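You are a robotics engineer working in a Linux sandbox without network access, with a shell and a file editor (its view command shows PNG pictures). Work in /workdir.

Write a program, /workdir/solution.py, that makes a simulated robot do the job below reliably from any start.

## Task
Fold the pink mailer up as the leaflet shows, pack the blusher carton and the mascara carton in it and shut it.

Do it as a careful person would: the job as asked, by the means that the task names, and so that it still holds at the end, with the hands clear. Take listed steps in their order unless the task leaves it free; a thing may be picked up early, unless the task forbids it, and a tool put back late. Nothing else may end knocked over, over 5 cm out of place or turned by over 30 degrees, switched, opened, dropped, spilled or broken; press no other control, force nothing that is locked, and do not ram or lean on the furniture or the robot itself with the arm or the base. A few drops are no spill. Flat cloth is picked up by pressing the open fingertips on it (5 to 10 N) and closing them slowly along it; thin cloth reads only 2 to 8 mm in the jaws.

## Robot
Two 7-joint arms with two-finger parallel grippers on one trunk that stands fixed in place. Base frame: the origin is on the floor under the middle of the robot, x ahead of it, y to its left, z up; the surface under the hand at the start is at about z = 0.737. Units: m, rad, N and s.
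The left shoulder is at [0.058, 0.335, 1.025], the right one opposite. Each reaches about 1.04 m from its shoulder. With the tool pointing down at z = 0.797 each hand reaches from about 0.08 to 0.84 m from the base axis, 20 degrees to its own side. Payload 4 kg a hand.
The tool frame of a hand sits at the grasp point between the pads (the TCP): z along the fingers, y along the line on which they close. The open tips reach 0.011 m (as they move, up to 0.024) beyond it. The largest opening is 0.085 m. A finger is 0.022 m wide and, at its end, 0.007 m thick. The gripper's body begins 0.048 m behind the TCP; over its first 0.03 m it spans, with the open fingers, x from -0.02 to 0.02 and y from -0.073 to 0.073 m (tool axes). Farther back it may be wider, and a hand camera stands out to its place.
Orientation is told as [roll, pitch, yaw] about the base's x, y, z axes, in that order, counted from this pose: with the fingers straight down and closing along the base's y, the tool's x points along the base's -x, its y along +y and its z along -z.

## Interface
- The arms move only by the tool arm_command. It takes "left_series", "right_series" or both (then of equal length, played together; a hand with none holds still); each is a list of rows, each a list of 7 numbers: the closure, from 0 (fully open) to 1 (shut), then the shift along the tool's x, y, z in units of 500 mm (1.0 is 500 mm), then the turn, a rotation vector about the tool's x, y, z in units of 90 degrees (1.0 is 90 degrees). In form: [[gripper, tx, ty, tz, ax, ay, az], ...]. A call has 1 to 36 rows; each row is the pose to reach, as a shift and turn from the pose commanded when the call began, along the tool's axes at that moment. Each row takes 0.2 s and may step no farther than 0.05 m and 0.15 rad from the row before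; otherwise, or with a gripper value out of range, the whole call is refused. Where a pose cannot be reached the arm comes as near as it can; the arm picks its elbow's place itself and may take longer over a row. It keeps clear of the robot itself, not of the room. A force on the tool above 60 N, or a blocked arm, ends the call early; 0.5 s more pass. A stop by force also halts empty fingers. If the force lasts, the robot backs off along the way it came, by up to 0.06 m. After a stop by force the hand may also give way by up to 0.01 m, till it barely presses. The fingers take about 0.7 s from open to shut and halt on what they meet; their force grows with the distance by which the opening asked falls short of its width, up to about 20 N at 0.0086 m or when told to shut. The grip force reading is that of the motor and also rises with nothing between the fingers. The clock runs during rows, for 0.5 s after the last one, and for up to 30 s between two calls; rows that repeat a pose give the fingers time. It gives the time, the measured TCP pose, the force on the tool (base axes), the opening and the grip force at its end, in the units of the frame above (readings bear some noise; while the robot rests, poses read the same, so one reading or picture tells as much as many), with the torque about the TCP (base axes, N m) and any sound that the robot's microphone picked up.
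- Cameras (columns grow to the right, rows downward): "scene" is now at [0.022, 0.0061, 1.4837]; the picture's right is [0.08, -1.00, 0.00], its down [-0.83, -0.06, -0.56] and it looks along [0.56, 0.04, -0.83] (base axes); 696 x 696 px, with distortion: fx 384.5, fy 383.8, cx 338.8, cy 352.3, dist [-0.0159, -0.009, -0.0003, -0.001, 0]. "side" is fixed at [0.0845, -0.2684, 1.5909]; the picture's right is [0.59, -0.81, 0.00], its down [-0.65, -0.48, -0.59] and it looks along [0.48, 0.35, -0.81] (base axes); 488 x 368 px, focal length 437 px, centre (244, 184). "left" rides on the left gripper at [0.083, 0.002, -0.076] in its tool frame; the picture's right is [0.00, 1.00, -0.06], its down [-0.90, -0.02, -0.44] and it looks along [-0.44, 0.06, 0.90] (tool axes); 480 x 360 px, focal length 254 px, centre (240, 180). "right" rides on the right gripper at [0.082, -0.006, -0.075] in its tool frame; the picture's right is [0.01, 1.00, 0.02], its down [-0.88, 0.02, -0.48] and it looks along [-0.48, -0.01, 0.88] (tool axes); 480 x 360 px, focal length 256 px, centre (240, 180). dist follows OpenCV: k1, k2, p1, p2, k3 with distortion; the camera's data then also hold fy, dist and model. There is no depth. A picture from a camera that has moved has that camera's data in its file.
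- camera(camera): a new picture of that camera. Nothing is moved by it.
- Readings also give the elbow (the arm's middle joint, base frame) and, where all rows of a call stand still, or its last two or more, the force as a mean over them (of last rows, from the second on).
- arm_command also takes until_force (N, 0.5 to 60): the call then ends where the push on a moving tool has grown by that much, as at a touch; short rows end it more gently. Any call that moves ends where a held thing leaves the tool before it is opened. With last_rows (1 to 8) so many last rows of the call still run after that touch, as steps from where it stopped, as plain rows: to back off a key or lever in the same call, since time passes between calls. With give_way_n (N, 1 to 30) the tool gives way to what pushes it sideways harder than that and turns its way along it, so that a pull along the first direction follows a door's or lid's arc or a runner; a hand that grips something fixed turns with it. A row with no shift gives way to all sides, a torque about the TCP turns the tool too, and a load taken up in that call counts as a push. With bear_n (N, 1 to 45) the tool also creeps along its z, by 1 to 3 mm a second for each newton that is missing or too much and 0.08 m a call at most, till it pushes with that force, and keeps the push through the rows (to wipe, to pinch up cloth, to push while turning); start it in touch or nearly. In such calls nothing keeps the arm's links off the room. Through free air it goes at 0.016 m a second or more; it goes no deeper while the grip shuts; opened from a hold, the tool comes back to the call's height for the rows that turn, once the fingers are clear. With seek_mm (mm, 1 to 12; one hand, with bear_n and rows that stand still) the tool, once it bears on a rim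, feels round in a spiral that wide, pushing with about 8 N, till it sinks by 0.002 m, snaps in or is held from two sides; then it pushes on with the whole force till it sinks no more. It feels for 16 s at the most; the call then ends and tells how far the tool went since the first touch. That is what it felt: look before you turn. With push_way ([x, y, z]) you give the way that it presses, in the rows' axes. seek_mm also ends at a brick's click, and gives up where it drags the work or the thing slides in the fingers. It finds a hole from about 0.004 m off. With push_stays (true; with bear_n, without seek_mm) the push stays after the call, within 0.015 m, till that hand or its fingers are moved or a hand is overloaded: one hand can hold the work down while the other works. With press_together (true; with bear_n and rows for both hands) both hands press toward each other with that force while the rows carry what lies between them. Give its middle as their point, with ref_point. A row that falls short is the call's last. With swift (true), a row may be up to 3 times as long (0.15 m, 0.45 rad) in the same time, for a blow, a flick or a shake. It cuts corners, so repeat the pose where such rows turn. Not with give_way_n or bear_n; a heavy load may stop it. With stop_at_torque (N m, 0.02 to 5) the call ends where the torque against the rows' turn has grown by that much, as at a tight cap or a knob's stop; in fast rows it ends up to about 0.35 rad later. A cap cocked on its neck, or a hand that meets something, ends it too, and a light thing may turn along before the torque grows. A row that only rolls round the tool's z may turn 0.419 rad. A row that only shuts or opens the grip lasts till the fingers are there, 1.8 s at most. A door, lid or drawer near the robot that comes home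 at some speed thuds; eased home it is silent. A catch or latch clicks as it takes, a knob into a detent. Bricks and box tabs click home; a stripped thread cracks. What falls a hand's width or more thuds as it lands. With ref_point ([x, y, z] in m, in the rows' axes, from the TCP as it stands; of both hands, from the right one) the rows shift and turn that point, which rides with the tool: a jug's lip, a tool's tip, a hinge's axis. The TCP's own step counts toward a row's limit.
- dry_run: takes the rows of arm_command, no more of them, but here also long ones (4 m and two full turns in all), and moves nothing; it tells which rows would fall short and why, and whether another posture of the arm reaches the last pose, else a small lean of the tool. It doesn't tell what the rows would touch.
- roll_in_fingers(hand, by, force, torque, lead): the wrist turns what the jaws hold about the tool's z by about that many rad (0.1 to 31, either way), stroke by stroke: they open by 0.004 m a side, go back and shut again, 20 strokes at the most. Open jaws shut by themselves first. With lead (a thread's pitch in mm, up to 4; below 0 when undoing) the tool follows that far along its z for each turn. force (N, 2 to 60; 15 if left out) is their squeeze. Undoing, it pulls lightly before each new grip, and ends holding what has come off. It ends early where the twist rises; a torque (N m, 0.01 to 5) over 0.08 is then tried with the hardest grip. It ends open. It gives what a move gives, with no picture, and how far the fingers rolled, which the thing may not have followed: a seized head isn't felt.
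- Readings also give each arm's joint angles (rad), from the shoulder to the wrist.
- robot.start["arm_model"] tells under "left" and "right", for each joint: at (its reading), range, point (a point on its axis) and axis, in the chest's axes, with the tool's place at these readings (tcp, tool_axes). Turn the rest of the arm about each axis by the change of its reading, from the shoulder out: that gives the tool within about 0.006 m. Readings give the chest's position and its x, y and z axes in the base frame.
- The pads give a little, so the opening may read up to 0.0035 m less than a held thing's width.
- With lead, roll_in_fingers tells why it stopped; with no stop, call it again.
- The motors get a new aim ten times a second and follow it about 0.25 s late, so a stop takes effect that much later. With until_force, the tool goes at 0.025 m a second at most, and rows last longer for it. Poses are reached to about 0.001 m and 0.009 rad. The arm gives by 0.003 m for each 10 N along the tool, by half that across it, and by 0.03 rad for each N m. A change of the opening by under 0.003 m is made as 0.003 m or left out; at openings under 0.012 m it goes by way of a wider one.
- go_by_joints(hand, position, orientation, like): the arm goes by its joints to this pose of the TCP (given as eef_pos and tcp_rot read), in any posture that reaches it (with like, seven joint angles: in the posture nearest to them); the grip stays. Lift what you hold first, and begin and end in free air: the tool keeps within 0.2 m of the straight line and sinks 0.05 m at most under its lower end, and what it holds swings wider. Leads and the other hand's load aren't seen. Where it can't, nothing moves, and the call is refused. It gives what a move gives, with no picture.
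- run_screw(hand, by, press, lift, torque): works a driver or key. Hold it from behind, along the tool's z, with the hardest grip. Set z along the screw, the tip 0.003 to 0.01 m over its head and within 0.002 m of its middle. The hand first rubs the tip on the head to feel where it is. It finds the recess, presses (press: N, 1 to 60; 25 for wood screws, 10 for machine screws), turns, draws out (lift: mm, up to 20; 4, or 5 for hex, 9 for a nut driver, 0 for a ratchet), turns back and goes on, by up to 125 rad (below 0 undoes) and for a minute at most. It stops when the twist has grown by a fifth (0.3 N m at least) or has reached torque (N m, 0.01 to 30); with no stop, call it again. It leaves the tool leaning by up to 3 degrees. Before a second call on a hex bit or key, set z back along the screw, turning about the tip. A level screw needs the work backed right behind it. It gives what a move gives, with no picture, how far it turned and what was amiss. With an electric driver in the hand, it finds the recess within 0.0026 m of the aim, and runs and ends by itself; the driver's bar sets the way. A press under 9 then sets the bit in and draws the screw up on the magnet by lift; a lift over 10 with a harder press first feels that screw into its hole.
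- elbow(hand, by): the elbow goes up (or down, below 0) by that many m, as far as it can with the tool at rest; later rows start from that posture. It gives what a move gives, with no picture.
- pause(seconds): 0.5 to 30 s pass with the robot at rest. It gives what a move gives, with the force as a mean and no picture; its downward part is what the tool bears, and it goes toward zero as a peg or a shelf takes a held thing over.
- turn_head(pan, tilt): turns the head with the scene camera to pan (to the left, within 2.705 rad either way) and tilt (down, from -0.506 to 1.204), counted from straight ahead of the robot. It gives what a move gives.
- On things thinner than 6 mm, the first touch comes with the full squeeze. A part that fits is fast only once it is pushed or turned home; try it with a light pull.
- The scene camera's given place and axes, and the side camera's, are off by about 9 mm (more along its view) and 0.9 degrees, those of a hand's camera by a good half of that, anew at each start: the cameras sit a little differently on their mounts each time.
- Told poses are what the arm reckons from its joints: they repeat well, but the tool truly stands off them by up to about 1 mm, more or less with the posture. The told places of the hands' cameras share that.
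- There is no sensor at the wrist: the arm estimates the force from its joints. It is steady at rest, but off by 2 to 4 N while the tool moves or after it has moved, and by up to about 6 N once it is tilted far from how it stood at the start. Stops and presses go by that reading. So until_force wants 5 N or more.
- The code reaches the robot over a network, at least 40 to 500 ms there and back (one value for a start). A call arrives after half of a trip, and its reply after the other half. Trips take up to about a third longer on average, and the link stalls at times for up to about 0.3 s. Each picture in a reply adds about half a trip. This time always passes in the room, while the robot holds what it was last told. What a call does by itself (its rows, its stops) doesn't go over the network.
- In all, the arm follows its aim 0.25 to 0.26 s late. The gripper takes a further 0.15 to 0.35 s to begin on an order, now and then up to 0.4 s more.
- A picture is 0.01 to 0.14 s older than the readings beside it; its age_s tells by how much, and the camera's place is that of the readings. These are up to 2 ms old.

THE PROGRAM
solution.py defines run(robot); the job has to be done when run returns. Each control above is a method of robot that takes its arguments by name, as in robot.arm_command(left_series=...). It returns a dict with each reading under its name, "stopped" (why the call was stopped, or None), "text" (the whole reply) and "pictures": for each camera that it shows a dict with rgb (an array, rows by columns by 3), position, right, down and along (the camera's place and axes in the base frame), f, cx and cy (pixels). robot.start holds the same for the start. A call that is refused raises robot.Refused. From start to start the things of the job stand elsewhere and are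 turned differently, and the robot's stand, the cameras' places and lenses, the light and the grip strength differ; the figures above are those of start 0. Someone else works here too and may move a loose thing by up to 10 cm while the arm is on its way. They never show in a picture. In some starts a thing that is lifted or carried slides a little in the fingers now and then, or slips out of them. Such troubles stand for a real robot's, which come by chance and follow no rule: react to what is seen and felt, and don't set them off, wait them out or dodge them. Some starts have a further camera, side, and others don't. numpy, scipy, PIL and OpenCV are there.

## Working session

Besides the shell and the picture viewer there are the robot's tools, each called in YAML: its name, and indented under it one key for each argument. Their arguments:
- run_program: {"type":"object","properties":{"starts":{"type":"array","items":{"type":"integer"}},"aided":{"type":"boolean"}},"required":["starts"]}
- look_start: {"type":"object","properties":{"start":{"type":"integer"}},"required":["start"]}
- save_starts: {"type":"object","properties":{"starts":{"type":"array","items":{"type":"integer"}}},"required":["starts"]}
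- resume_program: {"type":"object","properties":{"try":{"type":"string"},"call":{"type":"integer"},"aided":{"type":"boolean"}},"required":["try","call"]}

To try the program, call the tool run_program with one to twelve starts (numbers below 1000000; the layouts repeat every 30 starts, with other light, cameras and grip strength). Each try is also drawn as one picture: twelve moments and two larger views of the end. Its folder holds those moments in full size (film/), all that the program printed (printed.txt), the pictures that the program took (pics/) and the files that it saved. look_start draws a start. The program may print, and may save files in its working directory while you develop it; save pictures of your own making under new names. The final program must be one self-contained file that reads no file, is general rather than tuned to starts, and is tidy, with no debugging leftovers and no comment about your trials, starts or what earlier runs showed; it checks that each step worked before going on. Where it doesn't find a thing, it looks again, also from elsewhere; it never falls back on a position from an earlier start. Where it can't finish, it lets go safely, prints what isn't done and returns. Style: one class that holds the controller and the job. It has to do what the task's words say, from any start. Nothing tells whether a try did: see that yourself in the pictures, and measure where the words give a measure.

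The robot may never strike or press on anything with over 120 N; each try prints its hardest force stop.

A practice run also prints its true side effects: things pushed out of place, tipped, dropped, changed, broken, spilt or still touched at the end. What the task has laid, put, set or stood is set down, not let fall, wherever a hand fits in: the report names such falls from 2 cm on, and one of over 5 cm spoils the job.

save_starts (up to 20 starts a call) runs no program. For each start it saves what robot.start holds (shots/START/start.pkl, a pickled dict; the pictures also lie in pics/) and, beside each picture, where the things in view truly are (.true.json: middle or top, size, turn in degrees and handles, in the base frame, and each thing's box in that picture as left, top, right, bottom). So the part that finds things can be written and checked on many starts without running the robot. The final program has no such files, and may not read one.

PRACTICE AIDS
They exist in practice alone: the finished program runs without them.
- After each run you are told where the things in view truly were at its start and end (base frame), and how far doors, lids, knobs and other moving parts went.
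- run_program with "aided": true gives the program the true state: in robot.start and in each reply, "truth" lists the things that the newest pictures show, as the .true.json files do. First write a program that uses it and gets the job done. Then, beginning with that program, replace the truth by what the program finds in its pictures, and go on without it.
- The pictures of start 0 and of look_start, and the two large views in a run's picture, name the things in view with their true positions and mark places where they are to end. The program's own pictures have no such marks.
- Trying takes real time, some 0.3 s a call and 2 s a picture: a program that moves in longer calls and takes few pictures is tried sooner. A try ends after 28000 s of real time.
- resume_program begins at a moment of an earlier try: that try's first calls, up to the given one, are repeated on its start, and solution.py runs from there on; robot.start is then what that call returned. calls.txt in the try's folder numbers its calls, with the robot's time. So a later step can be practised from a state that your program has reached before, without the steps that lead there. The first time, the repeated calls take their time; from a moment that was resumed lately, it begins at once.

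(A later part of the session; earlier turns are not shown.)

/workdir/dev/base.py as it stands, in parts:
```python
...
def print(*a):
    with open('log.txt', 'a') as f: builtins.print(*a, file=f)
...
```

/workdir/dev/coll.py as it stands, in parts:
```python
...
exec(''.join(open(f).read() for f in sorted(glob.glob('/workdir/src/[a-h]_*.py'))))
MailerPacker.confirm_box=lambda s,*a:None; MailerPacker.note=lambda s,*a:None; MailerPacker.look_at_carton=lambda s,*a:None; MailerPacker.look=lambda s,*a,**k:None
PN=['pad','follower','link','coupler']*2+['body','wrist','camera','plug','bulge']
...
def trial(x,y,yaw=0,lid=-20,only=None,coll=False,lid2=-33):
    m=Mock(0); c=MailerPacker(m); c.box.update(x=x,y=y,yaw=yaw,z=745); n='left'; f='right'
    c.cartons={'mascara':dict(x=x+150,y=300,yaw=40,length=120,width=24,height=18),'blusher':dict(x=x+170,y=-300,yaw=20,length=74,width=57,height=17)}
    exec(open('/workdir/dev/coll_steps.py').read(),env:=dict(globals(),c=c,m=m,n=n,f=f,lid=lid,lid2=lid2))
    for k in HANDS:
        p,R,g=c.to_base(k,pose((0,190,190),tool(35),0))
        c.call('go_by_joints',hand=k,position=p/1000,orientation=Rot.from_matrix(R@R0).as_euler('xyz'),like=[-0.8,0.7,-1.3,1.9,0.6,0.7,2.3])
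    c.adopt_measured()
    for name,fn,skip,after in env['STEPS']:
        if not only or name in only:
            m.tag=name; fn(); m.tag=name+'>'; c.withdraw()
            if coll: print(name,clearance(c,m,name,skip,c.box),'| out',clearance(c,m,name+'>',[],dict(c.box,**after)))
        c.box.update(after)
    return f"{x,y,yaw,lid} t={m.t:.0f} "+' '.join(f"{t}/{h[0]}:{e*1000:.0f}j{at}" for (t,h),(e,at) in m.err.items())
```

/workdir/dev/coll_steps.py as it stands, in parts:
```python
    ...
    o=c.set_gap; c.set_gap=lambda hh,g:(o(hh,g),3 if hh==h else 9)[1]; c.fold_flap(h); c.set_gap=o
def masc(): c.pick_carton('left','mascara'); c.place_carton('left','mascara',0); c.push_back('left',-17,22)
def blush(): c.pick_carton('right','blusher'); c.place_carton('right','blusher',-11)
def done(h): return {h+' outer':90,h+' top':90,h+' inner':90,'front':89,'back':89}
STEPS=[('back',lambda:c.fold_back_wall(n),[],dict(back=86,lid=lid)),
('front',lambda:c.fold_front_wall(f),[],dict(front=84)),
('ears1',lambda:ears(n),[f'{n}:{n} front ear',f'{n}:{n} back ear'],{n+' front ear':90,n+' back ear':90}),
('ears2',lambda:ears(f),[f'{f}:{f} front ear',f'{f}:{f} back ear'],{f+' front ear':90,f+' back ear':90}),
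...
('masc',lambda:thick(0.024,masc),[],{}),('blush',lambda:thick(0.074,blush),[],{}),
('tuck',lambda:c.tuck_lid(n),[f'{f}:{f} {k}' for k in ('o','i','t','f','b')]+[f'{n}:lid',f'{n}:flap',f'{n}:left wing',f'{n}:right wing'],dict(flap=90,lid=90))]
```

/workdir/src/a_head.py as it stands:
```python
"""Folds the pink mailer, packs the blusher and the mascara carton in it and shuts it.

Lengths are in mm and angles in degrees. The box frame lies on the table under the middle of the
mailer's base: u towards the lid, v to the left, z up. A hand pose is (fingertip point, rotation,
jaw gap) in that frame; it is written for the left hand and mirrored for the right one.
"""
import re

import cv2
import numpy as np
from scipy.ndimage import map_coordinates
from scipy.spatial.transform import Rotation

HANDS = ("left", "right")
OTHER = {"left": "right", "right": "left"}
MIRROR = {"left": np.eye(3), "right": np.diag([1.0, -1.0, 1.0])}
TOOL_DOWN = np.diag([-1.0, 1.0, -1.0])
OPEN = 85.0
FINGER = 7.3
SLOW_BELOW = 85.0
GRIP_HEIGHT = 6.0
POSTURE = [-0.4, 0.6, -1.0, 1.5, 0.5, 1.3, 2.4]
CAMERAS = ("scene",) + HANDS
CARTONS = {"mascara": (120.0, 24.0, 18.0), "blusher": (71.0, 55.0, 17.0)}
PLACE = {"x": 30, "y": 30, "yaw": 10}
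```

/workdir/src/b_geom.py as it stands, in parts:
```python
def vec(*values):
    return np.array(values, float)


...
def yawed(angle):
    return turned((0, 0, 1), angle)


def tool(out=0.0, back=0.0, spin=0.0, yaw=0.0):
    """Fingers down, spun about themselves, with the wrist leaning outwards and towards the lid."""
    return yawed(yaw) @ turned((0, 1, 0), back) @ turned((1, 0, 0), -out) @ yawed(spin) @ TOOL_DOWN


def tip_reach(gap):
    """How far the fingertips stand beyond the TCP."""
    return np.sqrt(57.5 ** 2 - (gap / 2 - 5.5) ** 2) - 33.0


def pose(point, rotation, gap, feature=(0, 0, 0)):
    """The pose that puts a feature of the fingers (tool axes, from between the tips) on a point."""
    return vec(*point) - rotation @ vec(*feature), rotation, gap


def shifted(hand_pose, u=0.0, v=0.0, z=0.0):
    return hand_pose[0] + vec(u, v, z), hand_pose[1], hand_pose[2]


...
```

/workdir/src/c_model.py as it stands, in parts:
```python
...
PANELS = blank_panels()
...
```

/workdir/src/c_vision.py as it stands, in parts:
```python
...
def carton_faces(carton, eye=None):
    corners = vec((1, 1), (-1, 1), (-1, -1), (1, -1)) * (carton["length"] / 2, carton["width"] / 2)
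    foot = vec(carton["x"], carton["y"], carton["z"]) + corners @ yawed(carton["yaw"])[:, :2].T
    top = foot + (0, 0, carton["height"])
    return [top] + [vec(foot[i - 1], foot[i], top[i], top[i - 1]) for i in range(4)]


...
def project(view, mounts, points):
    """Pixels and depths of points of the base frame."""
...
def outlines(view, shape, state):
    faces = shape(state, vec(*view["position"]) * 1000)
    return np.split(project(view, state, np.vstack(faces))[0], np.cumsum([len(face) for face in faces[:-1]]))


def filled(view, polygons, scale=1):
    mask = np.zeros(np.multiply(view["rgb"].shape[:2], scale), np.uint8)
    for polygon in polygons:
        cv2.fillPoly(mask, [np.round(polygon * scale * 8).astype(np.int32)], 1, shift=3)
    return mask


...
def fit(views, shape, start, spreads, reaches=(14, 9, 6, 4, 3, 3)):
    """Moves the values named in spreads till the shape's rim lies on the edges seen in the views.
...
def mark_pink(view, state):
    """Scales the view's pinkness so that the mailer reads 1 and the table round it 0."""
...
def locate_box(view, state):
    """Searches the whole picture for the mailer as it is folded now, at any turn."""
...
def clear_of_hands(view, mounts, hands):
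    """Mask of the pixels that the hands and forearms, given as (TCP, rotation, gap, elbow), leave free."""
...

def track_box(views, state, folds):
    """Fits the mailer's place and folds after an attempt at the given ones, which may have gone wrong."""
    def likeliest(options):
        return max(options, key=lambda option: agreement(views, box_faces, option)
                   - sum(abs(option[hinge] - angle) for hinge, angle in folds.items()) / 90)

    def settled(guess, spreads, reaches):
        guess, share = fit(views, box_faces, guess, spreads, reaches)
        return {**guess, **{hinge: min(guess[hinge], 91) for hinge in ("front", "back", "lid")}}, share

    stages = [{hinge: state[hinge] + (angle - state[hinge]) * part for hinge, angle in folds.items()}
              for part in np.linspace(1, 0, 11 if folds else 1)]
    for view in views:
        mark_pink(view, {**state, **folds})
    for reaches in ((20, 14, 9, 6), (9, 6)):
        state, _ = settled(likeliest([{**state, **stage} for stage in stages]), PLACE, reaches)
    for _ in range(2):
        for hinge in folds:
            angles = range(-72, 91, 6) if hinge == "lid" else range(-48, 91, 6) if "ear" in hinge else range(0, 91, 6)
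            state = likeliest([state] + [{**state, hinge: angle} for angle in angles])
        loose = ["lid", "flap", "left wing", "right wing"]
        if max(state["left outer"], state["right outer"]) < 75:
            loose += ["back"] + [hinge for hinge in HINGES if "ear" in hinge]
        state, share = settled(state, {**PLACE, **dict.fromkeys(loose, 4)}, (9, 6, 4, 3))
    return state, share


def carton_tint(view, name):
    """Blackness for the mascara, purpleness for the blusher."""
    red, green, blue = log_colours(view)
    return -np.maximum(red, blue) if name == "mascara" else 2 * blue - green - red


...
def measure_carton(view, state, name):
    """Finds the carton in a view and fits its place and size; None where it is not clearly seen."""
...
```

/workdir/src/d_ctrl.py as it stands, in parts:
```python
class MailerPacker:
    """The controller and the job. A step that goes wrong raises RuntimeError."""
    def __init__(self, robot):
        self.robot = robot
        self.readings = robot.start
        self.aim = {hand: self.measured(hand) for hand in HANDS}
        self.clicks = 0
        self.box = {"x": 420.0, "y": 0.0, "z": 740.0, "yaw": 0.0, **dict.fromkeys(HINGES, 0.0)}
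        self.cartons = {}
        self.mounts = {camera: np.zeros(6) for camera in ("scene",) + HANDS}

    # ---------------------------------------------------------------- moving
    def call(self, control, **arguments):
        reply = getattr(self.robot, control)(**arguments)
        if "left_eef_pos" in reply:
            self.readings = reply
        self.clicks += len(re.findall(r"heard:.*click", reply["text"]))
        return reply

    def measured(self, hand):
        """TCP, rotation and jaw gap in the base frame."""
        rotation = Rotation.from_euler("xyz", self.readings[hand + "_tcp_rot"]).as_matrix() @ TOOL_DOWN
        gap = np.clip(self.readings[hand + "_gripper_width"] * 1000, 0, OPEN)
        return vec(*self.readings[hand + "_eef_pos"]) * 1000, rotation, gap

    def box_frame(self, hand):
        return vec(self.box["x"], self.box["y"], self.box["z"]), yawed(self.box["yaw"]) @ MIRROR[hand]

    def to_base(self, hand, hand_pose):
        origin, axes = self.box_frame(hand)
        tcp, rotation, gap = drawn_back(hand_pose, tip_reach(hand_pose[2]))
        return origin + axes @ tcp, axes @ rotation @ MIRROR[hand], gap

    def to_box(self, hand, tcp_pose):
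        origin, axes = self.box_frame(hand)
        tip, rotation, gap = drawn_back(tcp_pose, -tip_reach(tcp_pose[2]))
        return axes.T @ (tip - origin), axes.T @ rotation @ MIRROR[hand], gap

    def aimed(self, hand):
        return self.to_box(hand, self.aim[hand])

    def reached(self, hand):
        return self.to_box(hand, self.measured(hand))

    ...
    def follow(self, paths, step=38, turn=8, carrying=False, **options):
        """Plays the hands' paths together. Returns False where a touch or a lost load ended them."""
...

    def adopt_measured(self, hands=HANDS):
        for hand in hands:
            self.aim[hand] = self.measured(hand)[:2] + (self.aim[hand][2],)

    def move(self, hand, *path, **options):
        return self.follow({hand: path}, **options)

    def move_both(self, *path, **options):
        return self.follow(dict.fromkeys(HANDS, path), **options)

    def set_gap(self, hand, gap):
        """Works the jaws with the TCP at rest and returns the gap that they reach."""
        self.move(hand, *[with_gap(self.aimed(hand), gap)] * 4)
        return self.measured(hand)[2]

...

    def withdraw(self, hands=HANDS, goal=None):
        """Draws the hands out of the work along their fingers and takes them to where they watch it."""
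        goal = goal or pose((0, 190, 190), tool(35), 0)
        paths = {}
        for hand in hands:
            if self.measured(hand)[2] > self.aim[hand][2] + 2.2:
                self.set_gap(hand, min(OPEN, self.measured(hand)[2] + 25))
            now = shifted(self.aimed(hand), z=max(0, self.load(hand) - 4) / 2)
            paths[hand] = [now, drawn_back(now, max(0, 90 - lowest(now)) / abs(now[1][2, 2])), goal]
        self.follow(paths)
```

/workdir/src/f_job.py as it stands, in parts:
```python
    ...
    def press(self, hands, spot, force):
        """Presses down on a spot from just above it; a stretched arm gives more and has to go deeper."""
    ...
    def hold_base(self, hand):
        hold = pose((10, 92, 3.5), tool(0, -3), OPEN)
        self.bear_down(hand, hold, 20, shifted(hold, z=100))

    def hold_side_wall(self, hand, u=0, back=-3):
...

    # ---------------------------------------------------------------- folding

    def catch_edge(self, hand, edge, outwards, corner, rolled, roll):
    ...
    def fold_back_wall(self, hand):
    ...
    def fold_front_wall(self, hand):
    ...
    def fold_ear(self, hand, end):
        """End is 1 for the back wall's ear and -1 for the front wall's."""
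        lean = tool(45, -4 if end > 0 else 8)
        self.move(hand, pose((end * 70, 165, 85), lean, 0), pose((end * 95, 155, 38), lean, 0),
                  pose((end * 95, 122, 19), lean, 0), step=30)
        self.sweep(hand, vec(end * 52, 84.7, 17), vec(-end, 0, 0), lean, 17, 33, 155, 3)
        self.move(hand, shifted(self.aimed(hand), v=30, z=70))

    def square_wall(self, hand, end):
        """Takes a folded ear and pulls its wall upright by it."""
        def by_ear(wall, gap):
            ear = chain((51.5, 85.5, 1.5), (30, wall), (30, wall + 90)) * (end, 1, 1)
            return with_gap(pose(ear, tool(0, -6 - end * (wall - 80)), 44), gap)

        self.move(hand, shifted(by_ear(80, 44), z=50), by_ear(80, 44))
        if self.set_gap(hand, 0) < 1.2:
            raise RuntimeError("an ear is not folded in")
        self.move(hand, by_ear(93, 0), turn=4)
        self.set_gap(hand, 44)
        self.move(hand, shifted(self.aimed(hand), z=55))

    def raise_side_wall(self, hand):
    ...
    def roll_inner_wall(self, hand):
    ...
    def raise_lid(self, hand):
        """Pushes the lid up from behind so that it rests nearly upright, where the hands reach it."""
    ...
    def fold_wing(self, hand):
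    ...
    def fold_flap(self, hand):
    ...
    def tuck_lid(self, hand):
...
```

View /workdir/v/a.png

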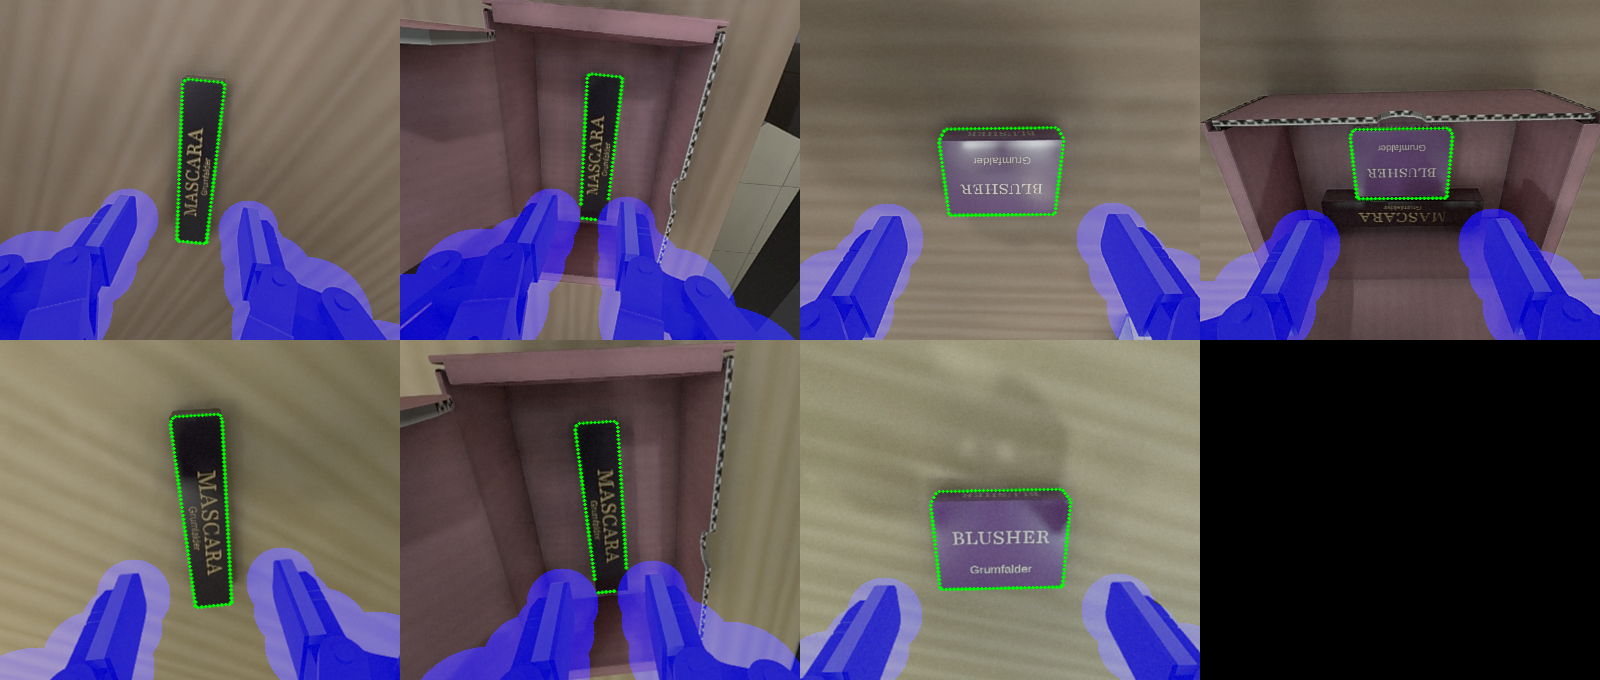

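```bash
cd /workdir && cp -r src /tmp/src_034 && python - <<'E'
s=open('src/a_head.py').read()
s=s.rstrip()+'''
MOUNTS = {(camera, index): spread for camera in CAMERAS
          for index, spread in enumerate((7, 7, 10, 0.7, 0.7, 0.7) if camera == "scene" else (4, 4, 8, 0.4, 0.4, 0.4))}
TRIES = 4

'''
open('src/a_head.py','w').write(s)

s=open('src/c_vision.py').read()
s=s.replace('''def track_box(views''','''def calibrate(views, state):
    """Fits the flat mailer's place together with how the cameras sit on their mounts."""
    for reaches in ((24, 18, 14, 9), (9, 6, 4, 3, 3)):
        for view in views:
            mark_pink(view, state)
        state, share = fit(views, box_faces, state, {**PLACE, "z": 10, **MOUNTS}, reaches)
    return state, share


def track_box(views''')
s=s.replace('''def carton_tint(view''','''def clear_of_box(view, state):
    """Mask of the pixels in which the folded mailer hides nothing that lies in it or beside it."""
    polygons = dict(zip(PANELS, outlines(view, box_faces, state)))
    rim = vec((49, 82, 64), (-49, 82, 64), (-49, -82, 64), (49, -82, 64)) @ yawed(state["yaw"]).T
    opening = filled(view, [project(view, state, rim + (state["x"], state["y"], state["z"]))[0]])
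    overhead = filled(view, [polygons[name] for name in ("lid", "flap", "left wing", "right wing")])
    return 1 - (filled(view, polygons.values()) & ~opening | overhead)


def carton_tint(view''')
open('src/c_vision.py','w').write(s)

s=open('src/d_ctrl.py').read()
s=s.replace('''        self.mounts = {camera: np.zeros(6) for camera in ("scene",) + HANDS}
''','''        self.mounts = dict.fromkeys(MOUNTS, 0.0)
        self.workplace = None
        self.tries = 0
''')
open('src/d_ctrl.py','w').write(s)
E
cat > src/e_look.py <<'E'
    def lift_hands(self):
        """Takes both hands up to where they hide nothing on the table."""
        self.follow({hand: [self.to_box(hand, (MIRROR[hand] @ READY, TOOL_DOWN, OPEN))] for hand in HANDS})

    def ready_arms(self):
        """Lifts the hands clear of everything and brings both arms into their working posture."""
        self.follow({hand: [shifted(self.aimed(hand), z=max(0, READY[2] - self.aim[hand][0][2]))] for hand in HANDS})
        for hand in HANDS:
            self.call("go_by_joints", hand=hand, position=(MIRROR[hand] @ READY / 1000).tolist(),
                      orientation=[0.0, 0.0, 0.0], like=POSTURE)
            self.adopt_measured()

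    # ---------------------------------------------------------------- looking

    def state(self):
        return {**self.mounts, **self.box}

    def believe(self, state):
        self.mounts = {key: state[key] for key in self.mounts}
        self.box = {key: state[key] for key in self.box}

    def view(self, camera):
        view = dict(self.call("camera", camera=camera)["pictures"][camera], camera=camera)
        hands = {hand: (*self.measured(hand), vec(*self.readings[hand + "_elbow"]) * 1000) for hand in HANDS}
        view["clear"] = clear_of_hands(view, self.mounts, hands)
        return view

    def survey(self):
        """Finds the flat mailer, calibrates the cameras on it and feels the table's height."""
        self.ready_arms()
        if self.tries:
            self.call("turn_head", pan=(0.0, 0.3, -0.3)[(self.tries - 1) % 3], tilt=1.0)
        views = [self.view(camera) for camera in CAMERAS]
        state, share = calibrate(views, locate_box(views[0], self.state()))
        if share < 0.6:
            raise RuntimeError("the mailer is not in sight")
        self.believe({**self.state(), "x": state["x"], "y": state["y"], "yaw": 0.0})
        for station in (pose((0, 130, 200), tool(), 0), pose((40, 200, 170), tool(30, 0, 90), 0), watch_pose()):
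            self.move_both(station)
            views += [self.view(hand) for hand in HANDS]
        state, share = calibrate(views, state)
        if share < 0.8:
            raise RuntimeError("the views of the mailer do not agree")
        self.believe(state)
        for name in CARTONS:
            self.cartons[name] = measure_carton(dict(views[0]), state, name)
        self.press_blank()
        state["z"] += np.mean([self.reached(hand)[0][2] for hand in HANDS]) - 2.6
        self.believe(fit(views, box_faces, state, {**PLACE, **MOUNTS}, (4, 3, 3))[0])
        self.confirm_box()
        self.choose_workplace()
        self.drag(HANDS)

    def look(self, folds=None):
        """Updates the mailer's place and folds; where it is not found, looks for it anew and from higher up."""
        folds = folds or {}
        for _ in range(2):
            views = [self.view(camera) for camera in CAMERAS]
            state, share = track_box(views, self.state(), folds)
            for guess in (folds, {}):
                if share < 0.75:
                    found = locate_box(views[0], {**self.state(), **guess})
                    anew = track_box(views, {**self.state(), **{key: found[key] for key in PLACE}}, folds)
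                    state, share = max((state, share), anew, key=lambda result: result[1])
            if share > 0.6:
                return self.believe(state)
            self.lift_hands()
        raise RuntimeError("the mailer is not recognised")

    def confirm_box(self):
        """Checks just before a touch that the mailer still lies where it was seen."""
        view, state = self.view("scene"), self.state()
        mark_pink(view, state)
        found, share = fit([view], box_faces, state, {"x": 6, "y": 6, "yaw": 3}, (9, 6, 4, 3))
        moved = np.linalg.norm([found[key] - state[key] for key in PLACE])
        if (share < 0.5 or moved > 7) and self.tries < TRIES - 2:
            raise RuntimeError("the mailer is no longer where it was seen")

    def see_carton(self, camera, name):
        view = self.view(camera)
        view["clear"] &= clear_of_box(view, self.state())
        self.cartons[name] = measure_carton(view, self.state(), name)
        if self.cartons[name] and self.is_inside(name):
            self.cartons[name] = measure_carton(view, {**self.state(), "z": self.box["z"] + 3}, name)
        return self.cartons[name] is not None

    def look_into_box(self, hand, name):
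        above = pose((-5, 0, 115), tool(spin=90), OPEN)
        if self.aimed(hand)[0][1] > 80:
            self.move(hand, shifted(above, -35, 170, 40), shifted(above, -35, 0, 10))
        self.move(hand, above)
        if not self.see_carton(hand, name):
            raise RuntimeError(f"the {name} is not in sight")

    def find_carton(self, name):
        """Looks for a carton on the table, then in the mailer, and returns the hand that is nearer to it."""
        self.lift_hands()
        if any(self.see_carton(camera, name) for camera in CAMERAS) and not self.is_inside(name):
            return "left" if self.cartons[name]["y"] > self.box["y"] else "right"
        self.look_into_box(self.near_hand(), name)
        return self.near_hand()

    def carton_corners(self, name):
        origin, axes = self.box_frame("left")
        return ((carton_faces(self.cartons[name])[0] - origin) @ axes)[:, :2]

    def is_inside(self, name):
        return (abs(self.carton_corners(name).mean(0)) < (52, 88)).all()

    def lies_behind(self, name, u):
        """Whether a carton lies in the mailer behind a line and out of the way of the lid's wings."""
        corners = self.carton_corners(name)
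        return self.is_inside(name) and corners[:, 0].min() > u and abs(corners[:, 1]).max() < 69

    def near_hand(self):
        return "left" if self.box["y"] > 0 else "right"

E
cat > src/g_pack.py <<'E'
    # ---------------------------------------------------------------- packing

    def over_carton(self, hand, name, height, gap):
        """The pose over a carton in which the jaws close across the mascara or along the blusher."""
        carton = self.cartons[name]
        origin, axes = self.box_frame(hand)
        along = axes.T @ yawed(carton["yaw"])[:, 0]
        spin = np.degrees(np.arctan2(along[1], along[0])) + (0 if name == "mascara" else 90)
        return pose(axes.T @ (vec(carton["x"], carton["y"], carton["z"] + height) - origin),
                    tool(spin=(spin + 14) % 180 - 14), gap)

    def pick_carton(self, hand, name):
        if not self.is_inside(name):
            self.move(hand, self.over_carton(hand, name, 130, OPEN), self.over_carton(hand, name, 70, OPEN))
            if not self.see_carton(hand, name) or \
                    np.linalg.norm(self.over_carton(hand, name, 70, OPEN)[0] - self.aimed(hand)[0]) > 25:
                raise RuntimeError(f"the {name} is no longer where it was seen")
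        span = self.cartons[name]["width" if name == "mascara" else "length"]
        wide = min(OPEN, span + (12 if self.is_inside(name) else 30))
        self.move(hand, *[self.over_carton(hand, name, 70, wide)] * 2)
        if not self.move(hand, self.over_carton(hand, name, GRIP_HEIGHT + tip_reach(span) - tip_reach(wide), wide),
                         step=5, until_force=8):
            raise RuntimeError(f"the fingers met something on their way down to the {name}")
        for gap in np.arange(span + 3, span - 10, -3.05):
            if self.set_gap(hand, gap) > gap + 2:
                return
        raise RuntimeError(f"the fingers missed the {name}")

    def carry(self, hand, *path):
        if not self.move(hand, *path, step=22, carrying=True):
            raise RuntimeError("the carton slipped out of the fingers")

    def set_down(self, hand, goal):
        """Lowers the held carton and lets go of it, unless it comes to rest on something too high."""
        self.move(hand, goal, step=5, until_force=8, carrying=True)
        if self.reached(hand)[0][2] > goal[0][2] + 9:
            return False
        self.set_gap(hand, min(OPEN, self.measured(hand)[2] + 8))
        self.move(hand, shifted(self.aimed(hand), z=25), step=8)
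        self.move(hand, shifted(self.aimed(hand), z=60))
        return True

    def place_carton(self, hand, name, u):
        """Sets the held carton down in the mailer, or back on the table if it does not go in."""
        goal = pose((u, 0, GRIP_HEIGHT + 3), tool(spin=90 if name == "mascara" else 0), self.aimed(hand)[2])
        beside = shifted(goal, -30 - u, 195, 12)
        way_in = [beside, shifted(beside, z=66), shifted(goal, -30 - u, 0, 78), shifted(goal, z=72)]
        if self.is_inside(name):
            self.carry(hand, shifted(self.aimed(hand), z=22), shifted(goal, z=22))
        else:
            self.carry(hand, shifted(self.aimed(hand), z=15), *way_in)
        if not self.set_down(hand, goal):
            self.carry(hand, *way_in[::-1])
            self.set_down(hand, shifted(beside, 30, 0, -15))
            raise RuntimeError(f"the {name} did not go down into the mailer")

    def push_back(self, hand, start, end):
        """Pushes what lies in the box towards the back wall with the sides of both fingers."""
        pusher = pose((start - 11, 0, 7), tool(), 50)
        self.move(hand, shifted(pusher, z=85), shifted(pusher, z=30))
        if self.move(hand, pusher, step=5, until_force=8):
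            self.move(hand, shifted(pusher, end - start), step=5)
        self.move(hand, shifted(self.aimed(hand), -4, 0, 4), shifted(self.aimed(hand), -8, 0, 85))

    def pack(self, name):
        """The mascara goes along the back wall and the blusher before it, clear of the flap's way."""
        hand = self.find_carton(name)
        u, limit = (0, -20) if name == "mascara" else (-11, -43)
        if not self.lies_behind(name, limit):
            self.pick_carton(hand, name)
            self.confirm_box()
            self.place_carton(hand, name, u)
            self.look_into_box(hand, name)
        if name == "mascara" and self.lies_behind(name, limit):
            limit = 15
            self.push_back(hand, self.carton_corners(name)[:, 0].min() - 5, 22)
            self.look_into_box(hand, name)
        if not self.lies_behind(name, limit):
            raise RuntimeError(f"the {name} does not lie in its place")

E
cat > src/h_top.py <<'E'
    # ---------------------------------------------------------------- the job

    def persist(self, action, folds=None, is_done=lambda: True):
        """Repeats an action till it runs through and the look after it shows that it worked."""
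        for self.tries in range(TRIES):
            trouble = None
            try:
                self.straighten()
                action()
            except (RuntimeError, self.robot.Refused) as error:
                trouble = error
            if self.workplace is not None:
                self.withdraw()
                self.look(folds)
            if trouble is None and is_done():
                return
            trouble = trouble or "the fold did not take"
            print(f"Setback: {trouble}.")
        raise RuntimeError(trouble)

    def make_back_wall(self):
        self.persist(lambda: self.fold_back_wall(self.near_hand()),
                     {"back": 87, "lid": -28, "left back ear": -26, "right back ear": -26},
                     lambda: self.box["back"] > 70)

    def make_front_wall(self):
        self.workplace[0] = max(self.workplace[0] + 30, 395)
        self.persist(lambda: self.fold_front_wall(OTHER[self.near_hand()]),
                     {"front": 86, "left front ear": -20, "right front ear": -20},
                     lambda: self.box["front"] > 65)

    def make_ears(self, hand):
        ears = {hand + " front ear": -1, hand + " back ear": 1}

        def action():
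            self.hold_base(OTHER[hand])
            for ear, end in ears.items():
                if self.box[ear] < 72:
                    self.fold_ear(hand, end)

        self.persist(action, dict.fromkeys(ears, 85), lambda: min(self.box[ear] for ear in ears) >= 72)

    def make_side_wall(self, hand):
        clicks = self.clicks
        second = self.box[OTHER[hand] + " outer"] > 80
        folds = {hand + " outer": 90, hand + " top": 92, hand + " inner": 87}

        def square():
            self.hold(OTHER[hand])
            for end in (1, -1):
                self.square_wall(hand, end)
            self.box.update(front=89, back=89)

        def action():
            self.hold(OTHER[hand])
            if self.box[hand + " outer"] < 35:
                self.raise_side_wall(hand)
            self.roll_inner_wall(hand)

        if not second:
            self.persist(square)
        self.persist(action, folds, lambda: self.clicks > clicks or all(self.box[hinge] > 80 for hinge in folds))
        self.box.update({**folds, "front": 89, "back": 89, hand + " front ear": 89, hand + " back ear": 89})

    def make_wing(self, hand):
        if self.box["lid"] < -21:
            self.persist(lambda: self.raise_lid(hand), {"lid": -13}, lambda: self.box["lid"] > -24)
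        self.persist(lambda: self.fold_wing(hand), {hand + " wing": 92}, lambda: self.box[hand + " wing"] > 84)

    def make_flap(self):
        self.persist(lambda: self.fold_flap(self.near_hand()), {"lid": -33, "flap": 48}, lambda: self.box["flap"] > 30)

    def shut(self):
        self.persist(lambda: self.tuck_lid(self.near_hand()), {"lid": 91, "flap": 88}, lambda: self.box["lid"] > 84)

    def let_go(self):
        try:
            self.withdraw()
        except (RuntimeError, self.robot.Refused) as error:
            print(f"The hands could not be drawn clear: {error}.")

    def run(self):
        steps = [("find the mailer", self.persist, self.survey),
                 ("fold up the back wall", self.make_back_wall),
                 ("fold up the front wall", self.make_front_wall),
                 *[(f"fold in the {hand} ears", self.make_ears, hand) for hand in HANDS],
                 *[(f"fold and lock the {hand} side wall", self.make_side_wall, hand) for hand in HANDS],
                 *[(f"fold the {hand} wing", self.make_wing, hand) for hand in HANDS],
                 ("fold the flap", self.make_flap),
                 *[(f"pack the {name}", self.persist, partial(self.pack, name)) for name in CARTONS],
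                 ("shut the lid", self.shut)]
        try:
            while steps:
                _, step, *arguments = steps[0]
                step(*arguments)
                del steps[0]
            print("The mailer is folded, packed and shut.")
        except (RuntimeError, self.robot.Refused) as error:
            self.let_go()
            print(f"Stopped: {error}. Not done: {', '.join(task for task, *_ in steps)}.")
E
cat > src/z_run.py <<'E'


def run(robot):
    MailerPacker(robot).run()
E
python - <<'E'
s=open('/workdir/src/a_head.py').read()
s=s.replace('import re\n','import re\nfrom functools import partial\n').replace('POSTURE =','READY = np.array([400.0, 300.0, 1090.0])\nPOSTURE =')
open('/workdir/src/a_head.py','w').write(s)
s=open('/workdir/src/b_geom.py').read()
s=s.replace('''def shifted(''','''def watch_pose():
    """Beside the mailer, with the hand's camera on it."""
    return pose((0, 190, 190), tool(35), 0)


def shifted(''')
open('/workdir/src/b_geom.py','w').write(s)
s=open('/workdir/src/d_ctrl.py').read()
s=s.replace('hands=HANDS, goal=None):','hands=HANDS):').replace('        goal = goal or pose((0, 190, 190), tool(35), 0)\n','').replace('abs(now[1][2, 2])), goal]','abs(now[1][2, 2])), watch_pose()]')
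open('/workdir/src/d_ctrl.py','w').write(s.rstrip()+'\n\n')
s=open('/workdir/src/f_job.py').read()
s=s.replace('''    # ---------------------------------------------------------------- folding
''','''    def hold(self, hand):
        if self.box[hand + " inner"] > 80:
            self.hold_side_wall(hand)
        else:
            self.hold_base(hand)

    def press_blank(self):
        spot = pose((-5, 130, 3), tool(spin=abs(self.box["yaw"])), 0)
        self.move_both(shifted(spot, v=25, z=100), shifted(spot, z=30))
        self.confirm_box()
        self.move_both(shifted(spot, z=12))
        self.press(HANDS, spot, 22)

    # ---------------------------------------------------------------- placing the box

    def choose_workplace(self):
        """Near where the blank lies, but within the reach of both arms and away from the cartons."""
        x, y, _ = vec(self.box["x"], self.box["y"], 0) + yawed(self.box["yaw"]) @ (50, 0, 0)
        y = np.clip(y, -50, 50)
        for carton in filter(None, self.cartons.values()):
            y = min(y, carton["y"] - 215) if carton["y"] > self.box["y"] else max(y, carton["y"] + 215)
        self.workplace = vec(min(x - 50, 510), y)

    def drag(self, hands):
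        """Slides the mailer with the hands that hold it to the workplace and turns it straight."""
        holds = {hand: self.aimed(hand) for hand in hands}
        stations = []
        for place in np.linspace([self.box[key] for key in PLACE], (*self.workplace, 0), 7):
            self.box.update(zip(PLACE, place))
            stations.append({hand: self.to_base(hand, holds[hand]) for hand in hands})
        self.follow({hand: [self.to_box(hand, station[hand]) for station in stations] for hand in hands}, step=10)
        lags = {hand: holds[hand][0] - self.reached(hand)[0] for hand in hands}
        self.follow({hand: [shifted(holds[hand], *lags[hand][:2] * 1.5)] * 3 + [holds[hand]] for hand in hands})

    def straighten(self):
        """Brings the mailer back to the workplace if it has strayed from it."""
        for _ in range(3):
            if self.workplace is None or \\
                    abs(self.box["yaw"]) < 4.5 and np.linalg.norm(self.workplace - (self.box["x"], self.box["y"])) < 20:
                return
            hands = [hand for hand in HANDS if self.box[hand + " inner"] > 80][:1]
            if hands and self.box["lid"] < 10:
                self.hold_side_wall(hands[0], -20, -8)
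            elif max(self.box[hand + " outer"] for hand in HANDS) < 20:
                self.press_blank()
            else:
                return
            self.drag(hands or HANDS)
            self.withdraw()
            self.look()

    # ---------------------------------------------------------------- folding
''')
open('/workdir/src/f_job.py','w').write(s)
E
sed -n '/def gripper_parts/,/^def [a-z]*(/p' dev/model.py | head -40
```

```text
def gripper_parts(g):
    """convex prisms (y,z outline, half width x) in the tip frame"""
    y=g/2; ext=np.sqrt(57.5**2-(y-5.5)**2); zb=-(44.5+ext)  # spring-link pivot
    a=np.arcsin((y-5.5)/57.5); d=np.radians(40)-a
    cy,cz=30.6+31.5*np.cos(d)+4.1*np.sin(d), zb-6+31.5*np.sin(d)-4.1*np.cos(d)
    parts=[]
    for s in (1,-1):
        m=lambda pts:[(s*a,b) for a,b in pts]
        parts+=[(m([(y,0),(y+7.3,0),(y+8,-37.5),(y,-37.5)]),11),
         (m([(y+7.5,-18),(y+14,-30),(y+31,-50),(y+26,-57),(y+2,-48),(y+2,-37)]),13.5),
         (m([(y+1.5,-42),(y+12,-39),(19,zb-4),(7,zb)]),19.5),
         (m([(y+20,-48),(y+31,-50),(cy+6,cz),(cy,cz-7),(30,zb-12),(30,zb)]),13.5)]
    parts+=[([(-37.5,zb),(-20,zb+13),(20,zb+13),(37.5,zb),(37.5,zb-70),(-37.5,zb-70)],35),([(-45,zb-70),(45,zb-70),(45,zb-280),(-45,zb-280)],43)]
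    out=[[f[:,[2,0,1]] for f in prism(p,-w,w)] for p,w in parts]
    zc=-76-(ext-33)
    out.append([f[:,[2,0,1]] for f in prism([(-15,zc-20),(15,zc-20),(15,zc+5),(-15,zc+5)],70,100)])
    return out
def gripper_faces(pose,col):
    p,R,g=pose
    return [(f@R.T+np.asarray(p),col) for part in gripper_parts(g) for f in part]
def render(faces,az,el,ctr=(30,0,70),S=1.5,W=640,H=520):
```

```bash
cd /workdir && python - <<'E'
def sub(f,a,b):
    s=open(f).read(); assert s.count(a)==1,(f,a,s.count(a)); open(f,'w').write(s.replace(a,b))
s=open('src/h_top.py').read()
a=s.index('    def persist'); b=s.index('    def make_back_wall')
s=s[:a]+'''    def persist(self, action, folds=None, is_done=None):
        """Repeats an action till it runs through or, where it folds, till a look shows that it worked."""
        for self.tries in range(TRIES):
            trouble = None
            try:
                self.straighten()
                action()
            except (RuntimeError, self.robot.Refused) as error:
                trouble = error
            if self.workplace is not None:
                self.withdraw()
                self.look(folds)
            if is_done() if folds else trouble is None:
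                return
            trouble = trouble or "the fold did not take"
            print(f"Setback: {trouble}.")
        raise RuntimeError(trouble)

'''+s[b:]
a=s.index('    def make_side_wall'); b=s.index('    def make_wing')
s=s[:a]+'''    def make_side_wall(self, hand):
        clicks = self.clicks
        folds = {hand + " outer": 90, hand + " top": 92, hand + " inner": 87}

        def action():
            if self.locked:
                self.hold_side_wall(OTHER[hand])
            else:
                self.hold_base(OTHER[hand])
            if self.box[hand + " outer"] < 35:
                for end in () if self.locked else (1, -1):
                    self.square_wall(hand, end)
                self.raise_side_wall(hand)
            self.roll_inner_wall(hand)

        def is_locked():
            return self.clicks > clicks or self.tries > 0 and all(self.box[hinge] > 80 for hinge in folds)

        self.persist(action, folds, is_locked)
        self.locked.append(hand)
        self.box.update({**folds, "front": 89, "back": 89, hand + " front ear": 89, hand + " back ear": 89})

'''+s[b:]
open('src/h_top.py','w').write(s)
sub('src/f_job.py','''    def hold(self, hand):
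        if self.box[hand + " inner"] > 80:
            self.hold_side_wall(hand)
        else:
            self.hold_base(hand)

''','')
sub('src/f_job.py','''            hands = [hand for hand in HANDS if self.box[hand + " inner"] > 80][:1]
''','''            hands = self.locked[:1]
''')
sub('src/f_job.py','''        self.move(hand, by_ear(93, 0), turn=4)
''','''        self.move(hand, by_ear(93, 0), turn=4)
        self.box["back" if end > 0 else "front"] = 89
''')
sub('src/d_ctrl.py','''        self.cartons = {}
''','''        self.locked = []
        self.cartons = {}
''')
sub('dev/coll.py','MailerPacker.look_at_carton=lambda s,*a:None','MailerPacker.see_carton=lambda s,*a:True')
s=open('dev/coll.py').read().replace("y=300,yaw=40","y=300,z=745,yaw=40").replace("y=-300,yaw=20","y=-300,z=745,yaw=20"); open('dev/coll.py','w').write(s)
sub('dev/coll_steps.py',"""def masc(): c.pick_carton('left','mascara'); c.place_carton('left','mascara',0); c.push_back('left',-17,22)
def blush(): c.pick_carton('right','blusher'); c.place_carton('right','blusher',-11)""","""def masc(): c.lift_hands(); c.pick_carton('left','mascara'); c.place_carton('left','mascara',0); c.look_into_box('left','mascara'); c.push_back('left',-17,22); c.look_into_box('left','mascara')
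def blush(): c.lift_hands(); c.pick_carton('right','blusher'); c.place_carton('right','blusher',-11); c.look_into_box('right','blusher')
def insp(): c.lift_hands(); c.look_into_box('right','blusher')""")
sub('dev/coll_steps.py',"('tuck',","('insp',insp,[],{}),('tuck',")
sub('dev/coll_steps.py',"STEPS=[","STEPS=[('press',c.press_blank,[],{}),")
sub('dev/coll_steps.py',"('front',","('press2',c.press_blank,[],{}),('front',")
sub('dev/coll_steps.py',"('ears1',","('press3',c.press_blank,[],{}),('ears1',")
sub('dev/coll_steps.py',"('sq',","('press4',c.press_blank,[],{}),('sq',")
E
cat > dev/sub.py <<'E'
def sub(f,a,b):
    f='/workdir/'+f; s=open(f).read(); assert s.count(a)==1,(f,a,s.count(a)); open(f,'w').write(s.replace(a,b))
def between(f,a,b,new):
    f='/workdir/'+f; s=open(f).read(); i=s.index(a); j=s.index(b,i) if b else len(s); open(f,'w').write(s[:i]+new+s[j:])
E
cd dev && time python - <<'E'
from coll import *
print(trial(430,40,0,-28,coll=True))
E
cat > /tmp/r.py <<'E'
import sys; sys.path.insert(0,'/workdir/dev')
from coll import *
from multiprocessing import Pool
def f(a): return trial(*a,-28)
for r in Pool(2).map(f,[(x,y,w) for x in (385,545) for y,w in ((55,4),(-55,4),(55,-4),(-55,-4))]): print(r)
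E
time python /tmp/r.py
```

```text
press maxu=54 maxv=270 | out maxu=55 maxv=231
back maxu=247 maxv=234 | out maxu=131 maxv=224
press2 maxu=54 maxv=223 | out maxu=55 maxv=231
front maxu=77 maxv=204 
     l.plug/left wing:0@[27, 32, -8] 
     l.link/back:6@[27, 32, -5] 
     l.body/left back ear:6@[27, 32, -8] | out maxu=77 maxv=257 
     l.camera/front:-0@[27, 32, -8] 
     l.link/back:5@[27, 32, -8] 
     l.camera/left front ear:-1@[27, 32, -8] 
     l.body/left back ear:6@[27, 32, -8] 
     l.plug/left wing:0@[27, 32, -8]
press3 maxu=54 maxv=223 | out maxu=55 maxv=231
ears1 maxu=147 maxv=333 
     l.coupler/left wing:6@[75, 122, 18] | out maxu=80 maxv=313
ears2 maxu=147 maxv=333 
     r.coupler/right wing:6@[75, -122, 18] | out maxu=80 maxv=313
press4 maxu=54 maxv=223 
     l.coupler/left front ear:2@[-5, 130, -6] 
     l.coupler/left back ear:5@[-5, 130, -6] 
     r.coupler/right front ear:2@[-5, -130, -6] 
     r.coupler/right back ear:5@[-5, -130, -6] | out maxu=55 maxv=231 
     l.follower/left front ear:-1@[-5, 130, 3] 
     l.coupler/left front ear:-5@[-5, 130, -5] 
     l.follower/left back ear:0@[-5, 130, -5] 
     l.coupler/left back ear:-2@[-5, 130, -5] 
     r.follower/right front ear:-1@[-5, -130, -5] 
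     r.coupler/right front ear:-5@[-5, -130, -5] 
     r.follower/right back ear:0@[-5, -130, -5] 
     r.coupler/right back ear:-2@[-5, -130, -5]
sq maxu=71 maxv=229 
     l.link/front:4@[-27, 85, 34] | out maxu=62 maxv=229
side1 maxu=102 maxv=290 | out maxu=62 maxv=229
side2 maxu=102 maxv=290 | out maxu=58 maxv=223 
     r.pad/right front ear:5@[0, -85, 37] 
     r.pad/right back ear:5@[0, -85, 37] 
     r.pad/right outer:3@[0, -85, 37] 
     r.pad/right top:2@[0, -85, 37] 
     r.pad/right inner:2@[0, -85, 37]
raise maxu=171 maxv=210 
     l.pad/flap:-4@[99, 26, 176] 
     l.follower/flap:1@[99, 26, 176] | out maxu=123 maxv=217 
     r.pad/right outer:4@[-20, -85, 37] 
     r.pad/right top:4@[-20, -85, 37] 
     r.pad/right inner:4@[-20, -85, 37]
wing1 maxu=169 maxv=286 | out maxu=130 maxv=286
wing2 maxu=169 maxv=286 | out maxu=130 maxv=286
flap maxu=171 maxv=210 | out maxu=133 maxv=224 
     r.pad/right front ear:5@[-20, -85, 37] 
     r.pad/right outer:3@[-20, -85, 37] 
     r.pad/right top:2@[-20, -85, 37] 
     r.follower/right top:6@[-20, -85, 37] 
     r.pad/right inner:2@[-20, -85, 37] 
     r.follower/right inner:6@[-20, -85, 37]
masc maxu=208 maxv=325 
     l.coupler/front:2@[0, 0, 10] 
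     l.coupler/back:2@[0, 0, 10] 
     l.coupler/lid:2@[0, 0, 10] 
     l.follower/front:3@[0, 0, 10] 
     l.follower/back:4@[0, 0, 16] 
     l.follower/lid:4@[0, 0, 16] 
     l.link/front:3@[-28, 0, 7] | out maxu=69 maxv=212
blush maxu=244 maxv=400 | out maxu=69 maxv=205
insp maxu=69 maxv=242 | out maxu=69 maxv=205
tuck maxu=207 maxv=254 
     l.pad/front:5@[-15, -8, 77] | out maxu=25 maxv=218
(430, 40, 0, -28) t=597 
(385, 55, 4, -28) t=597 
(385, -55, 4, -28) t=597 
(385, 55, -4, -28) t=597 
(385, -55, -4, -28) t=597 front/r:2j4 front>/r:124j137 press3/r:96j137 press3>/r:124j137 ears1/r:90j137 ears1>/r:124j137 ears2/r:197j137 ears2>/r:180j37 press4/r:93j137 press4>/r:124j137 sq/r:90j137 sq>/r:124j137 side1/r:122j37 side1>/r:124j137 side2/r:90j137 side2>/r:124j137 raise/r:90j137 raise>/r:124j137 wing1/r:100j137 wing1>/r:124j137 wing2/r:174j137 wing2>/r:172j137 flap/r:96j137 flap>/r:124j137 masc/r:101j137 masc>/r:124j137 blush/r:101j137 blush>/r:124j137 insp/r:101j137 insp>/r:124j137 tuck/r:165j137 tuck>/r:124j137
(545, 55, 4, -28) t=599 
(545, -55, 4, -28) t=598 
(545, 55, -4, -28) t=598 
(545, -55, -4, -28) t=599 back/l:14j4 back>/l:77j67 tuck/l:4j4
real	0m7.161s
user	0m7.116s
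sys	0m0.096s

real	0m7.881s
user	0m14.295s
sys	0m0.130s
```

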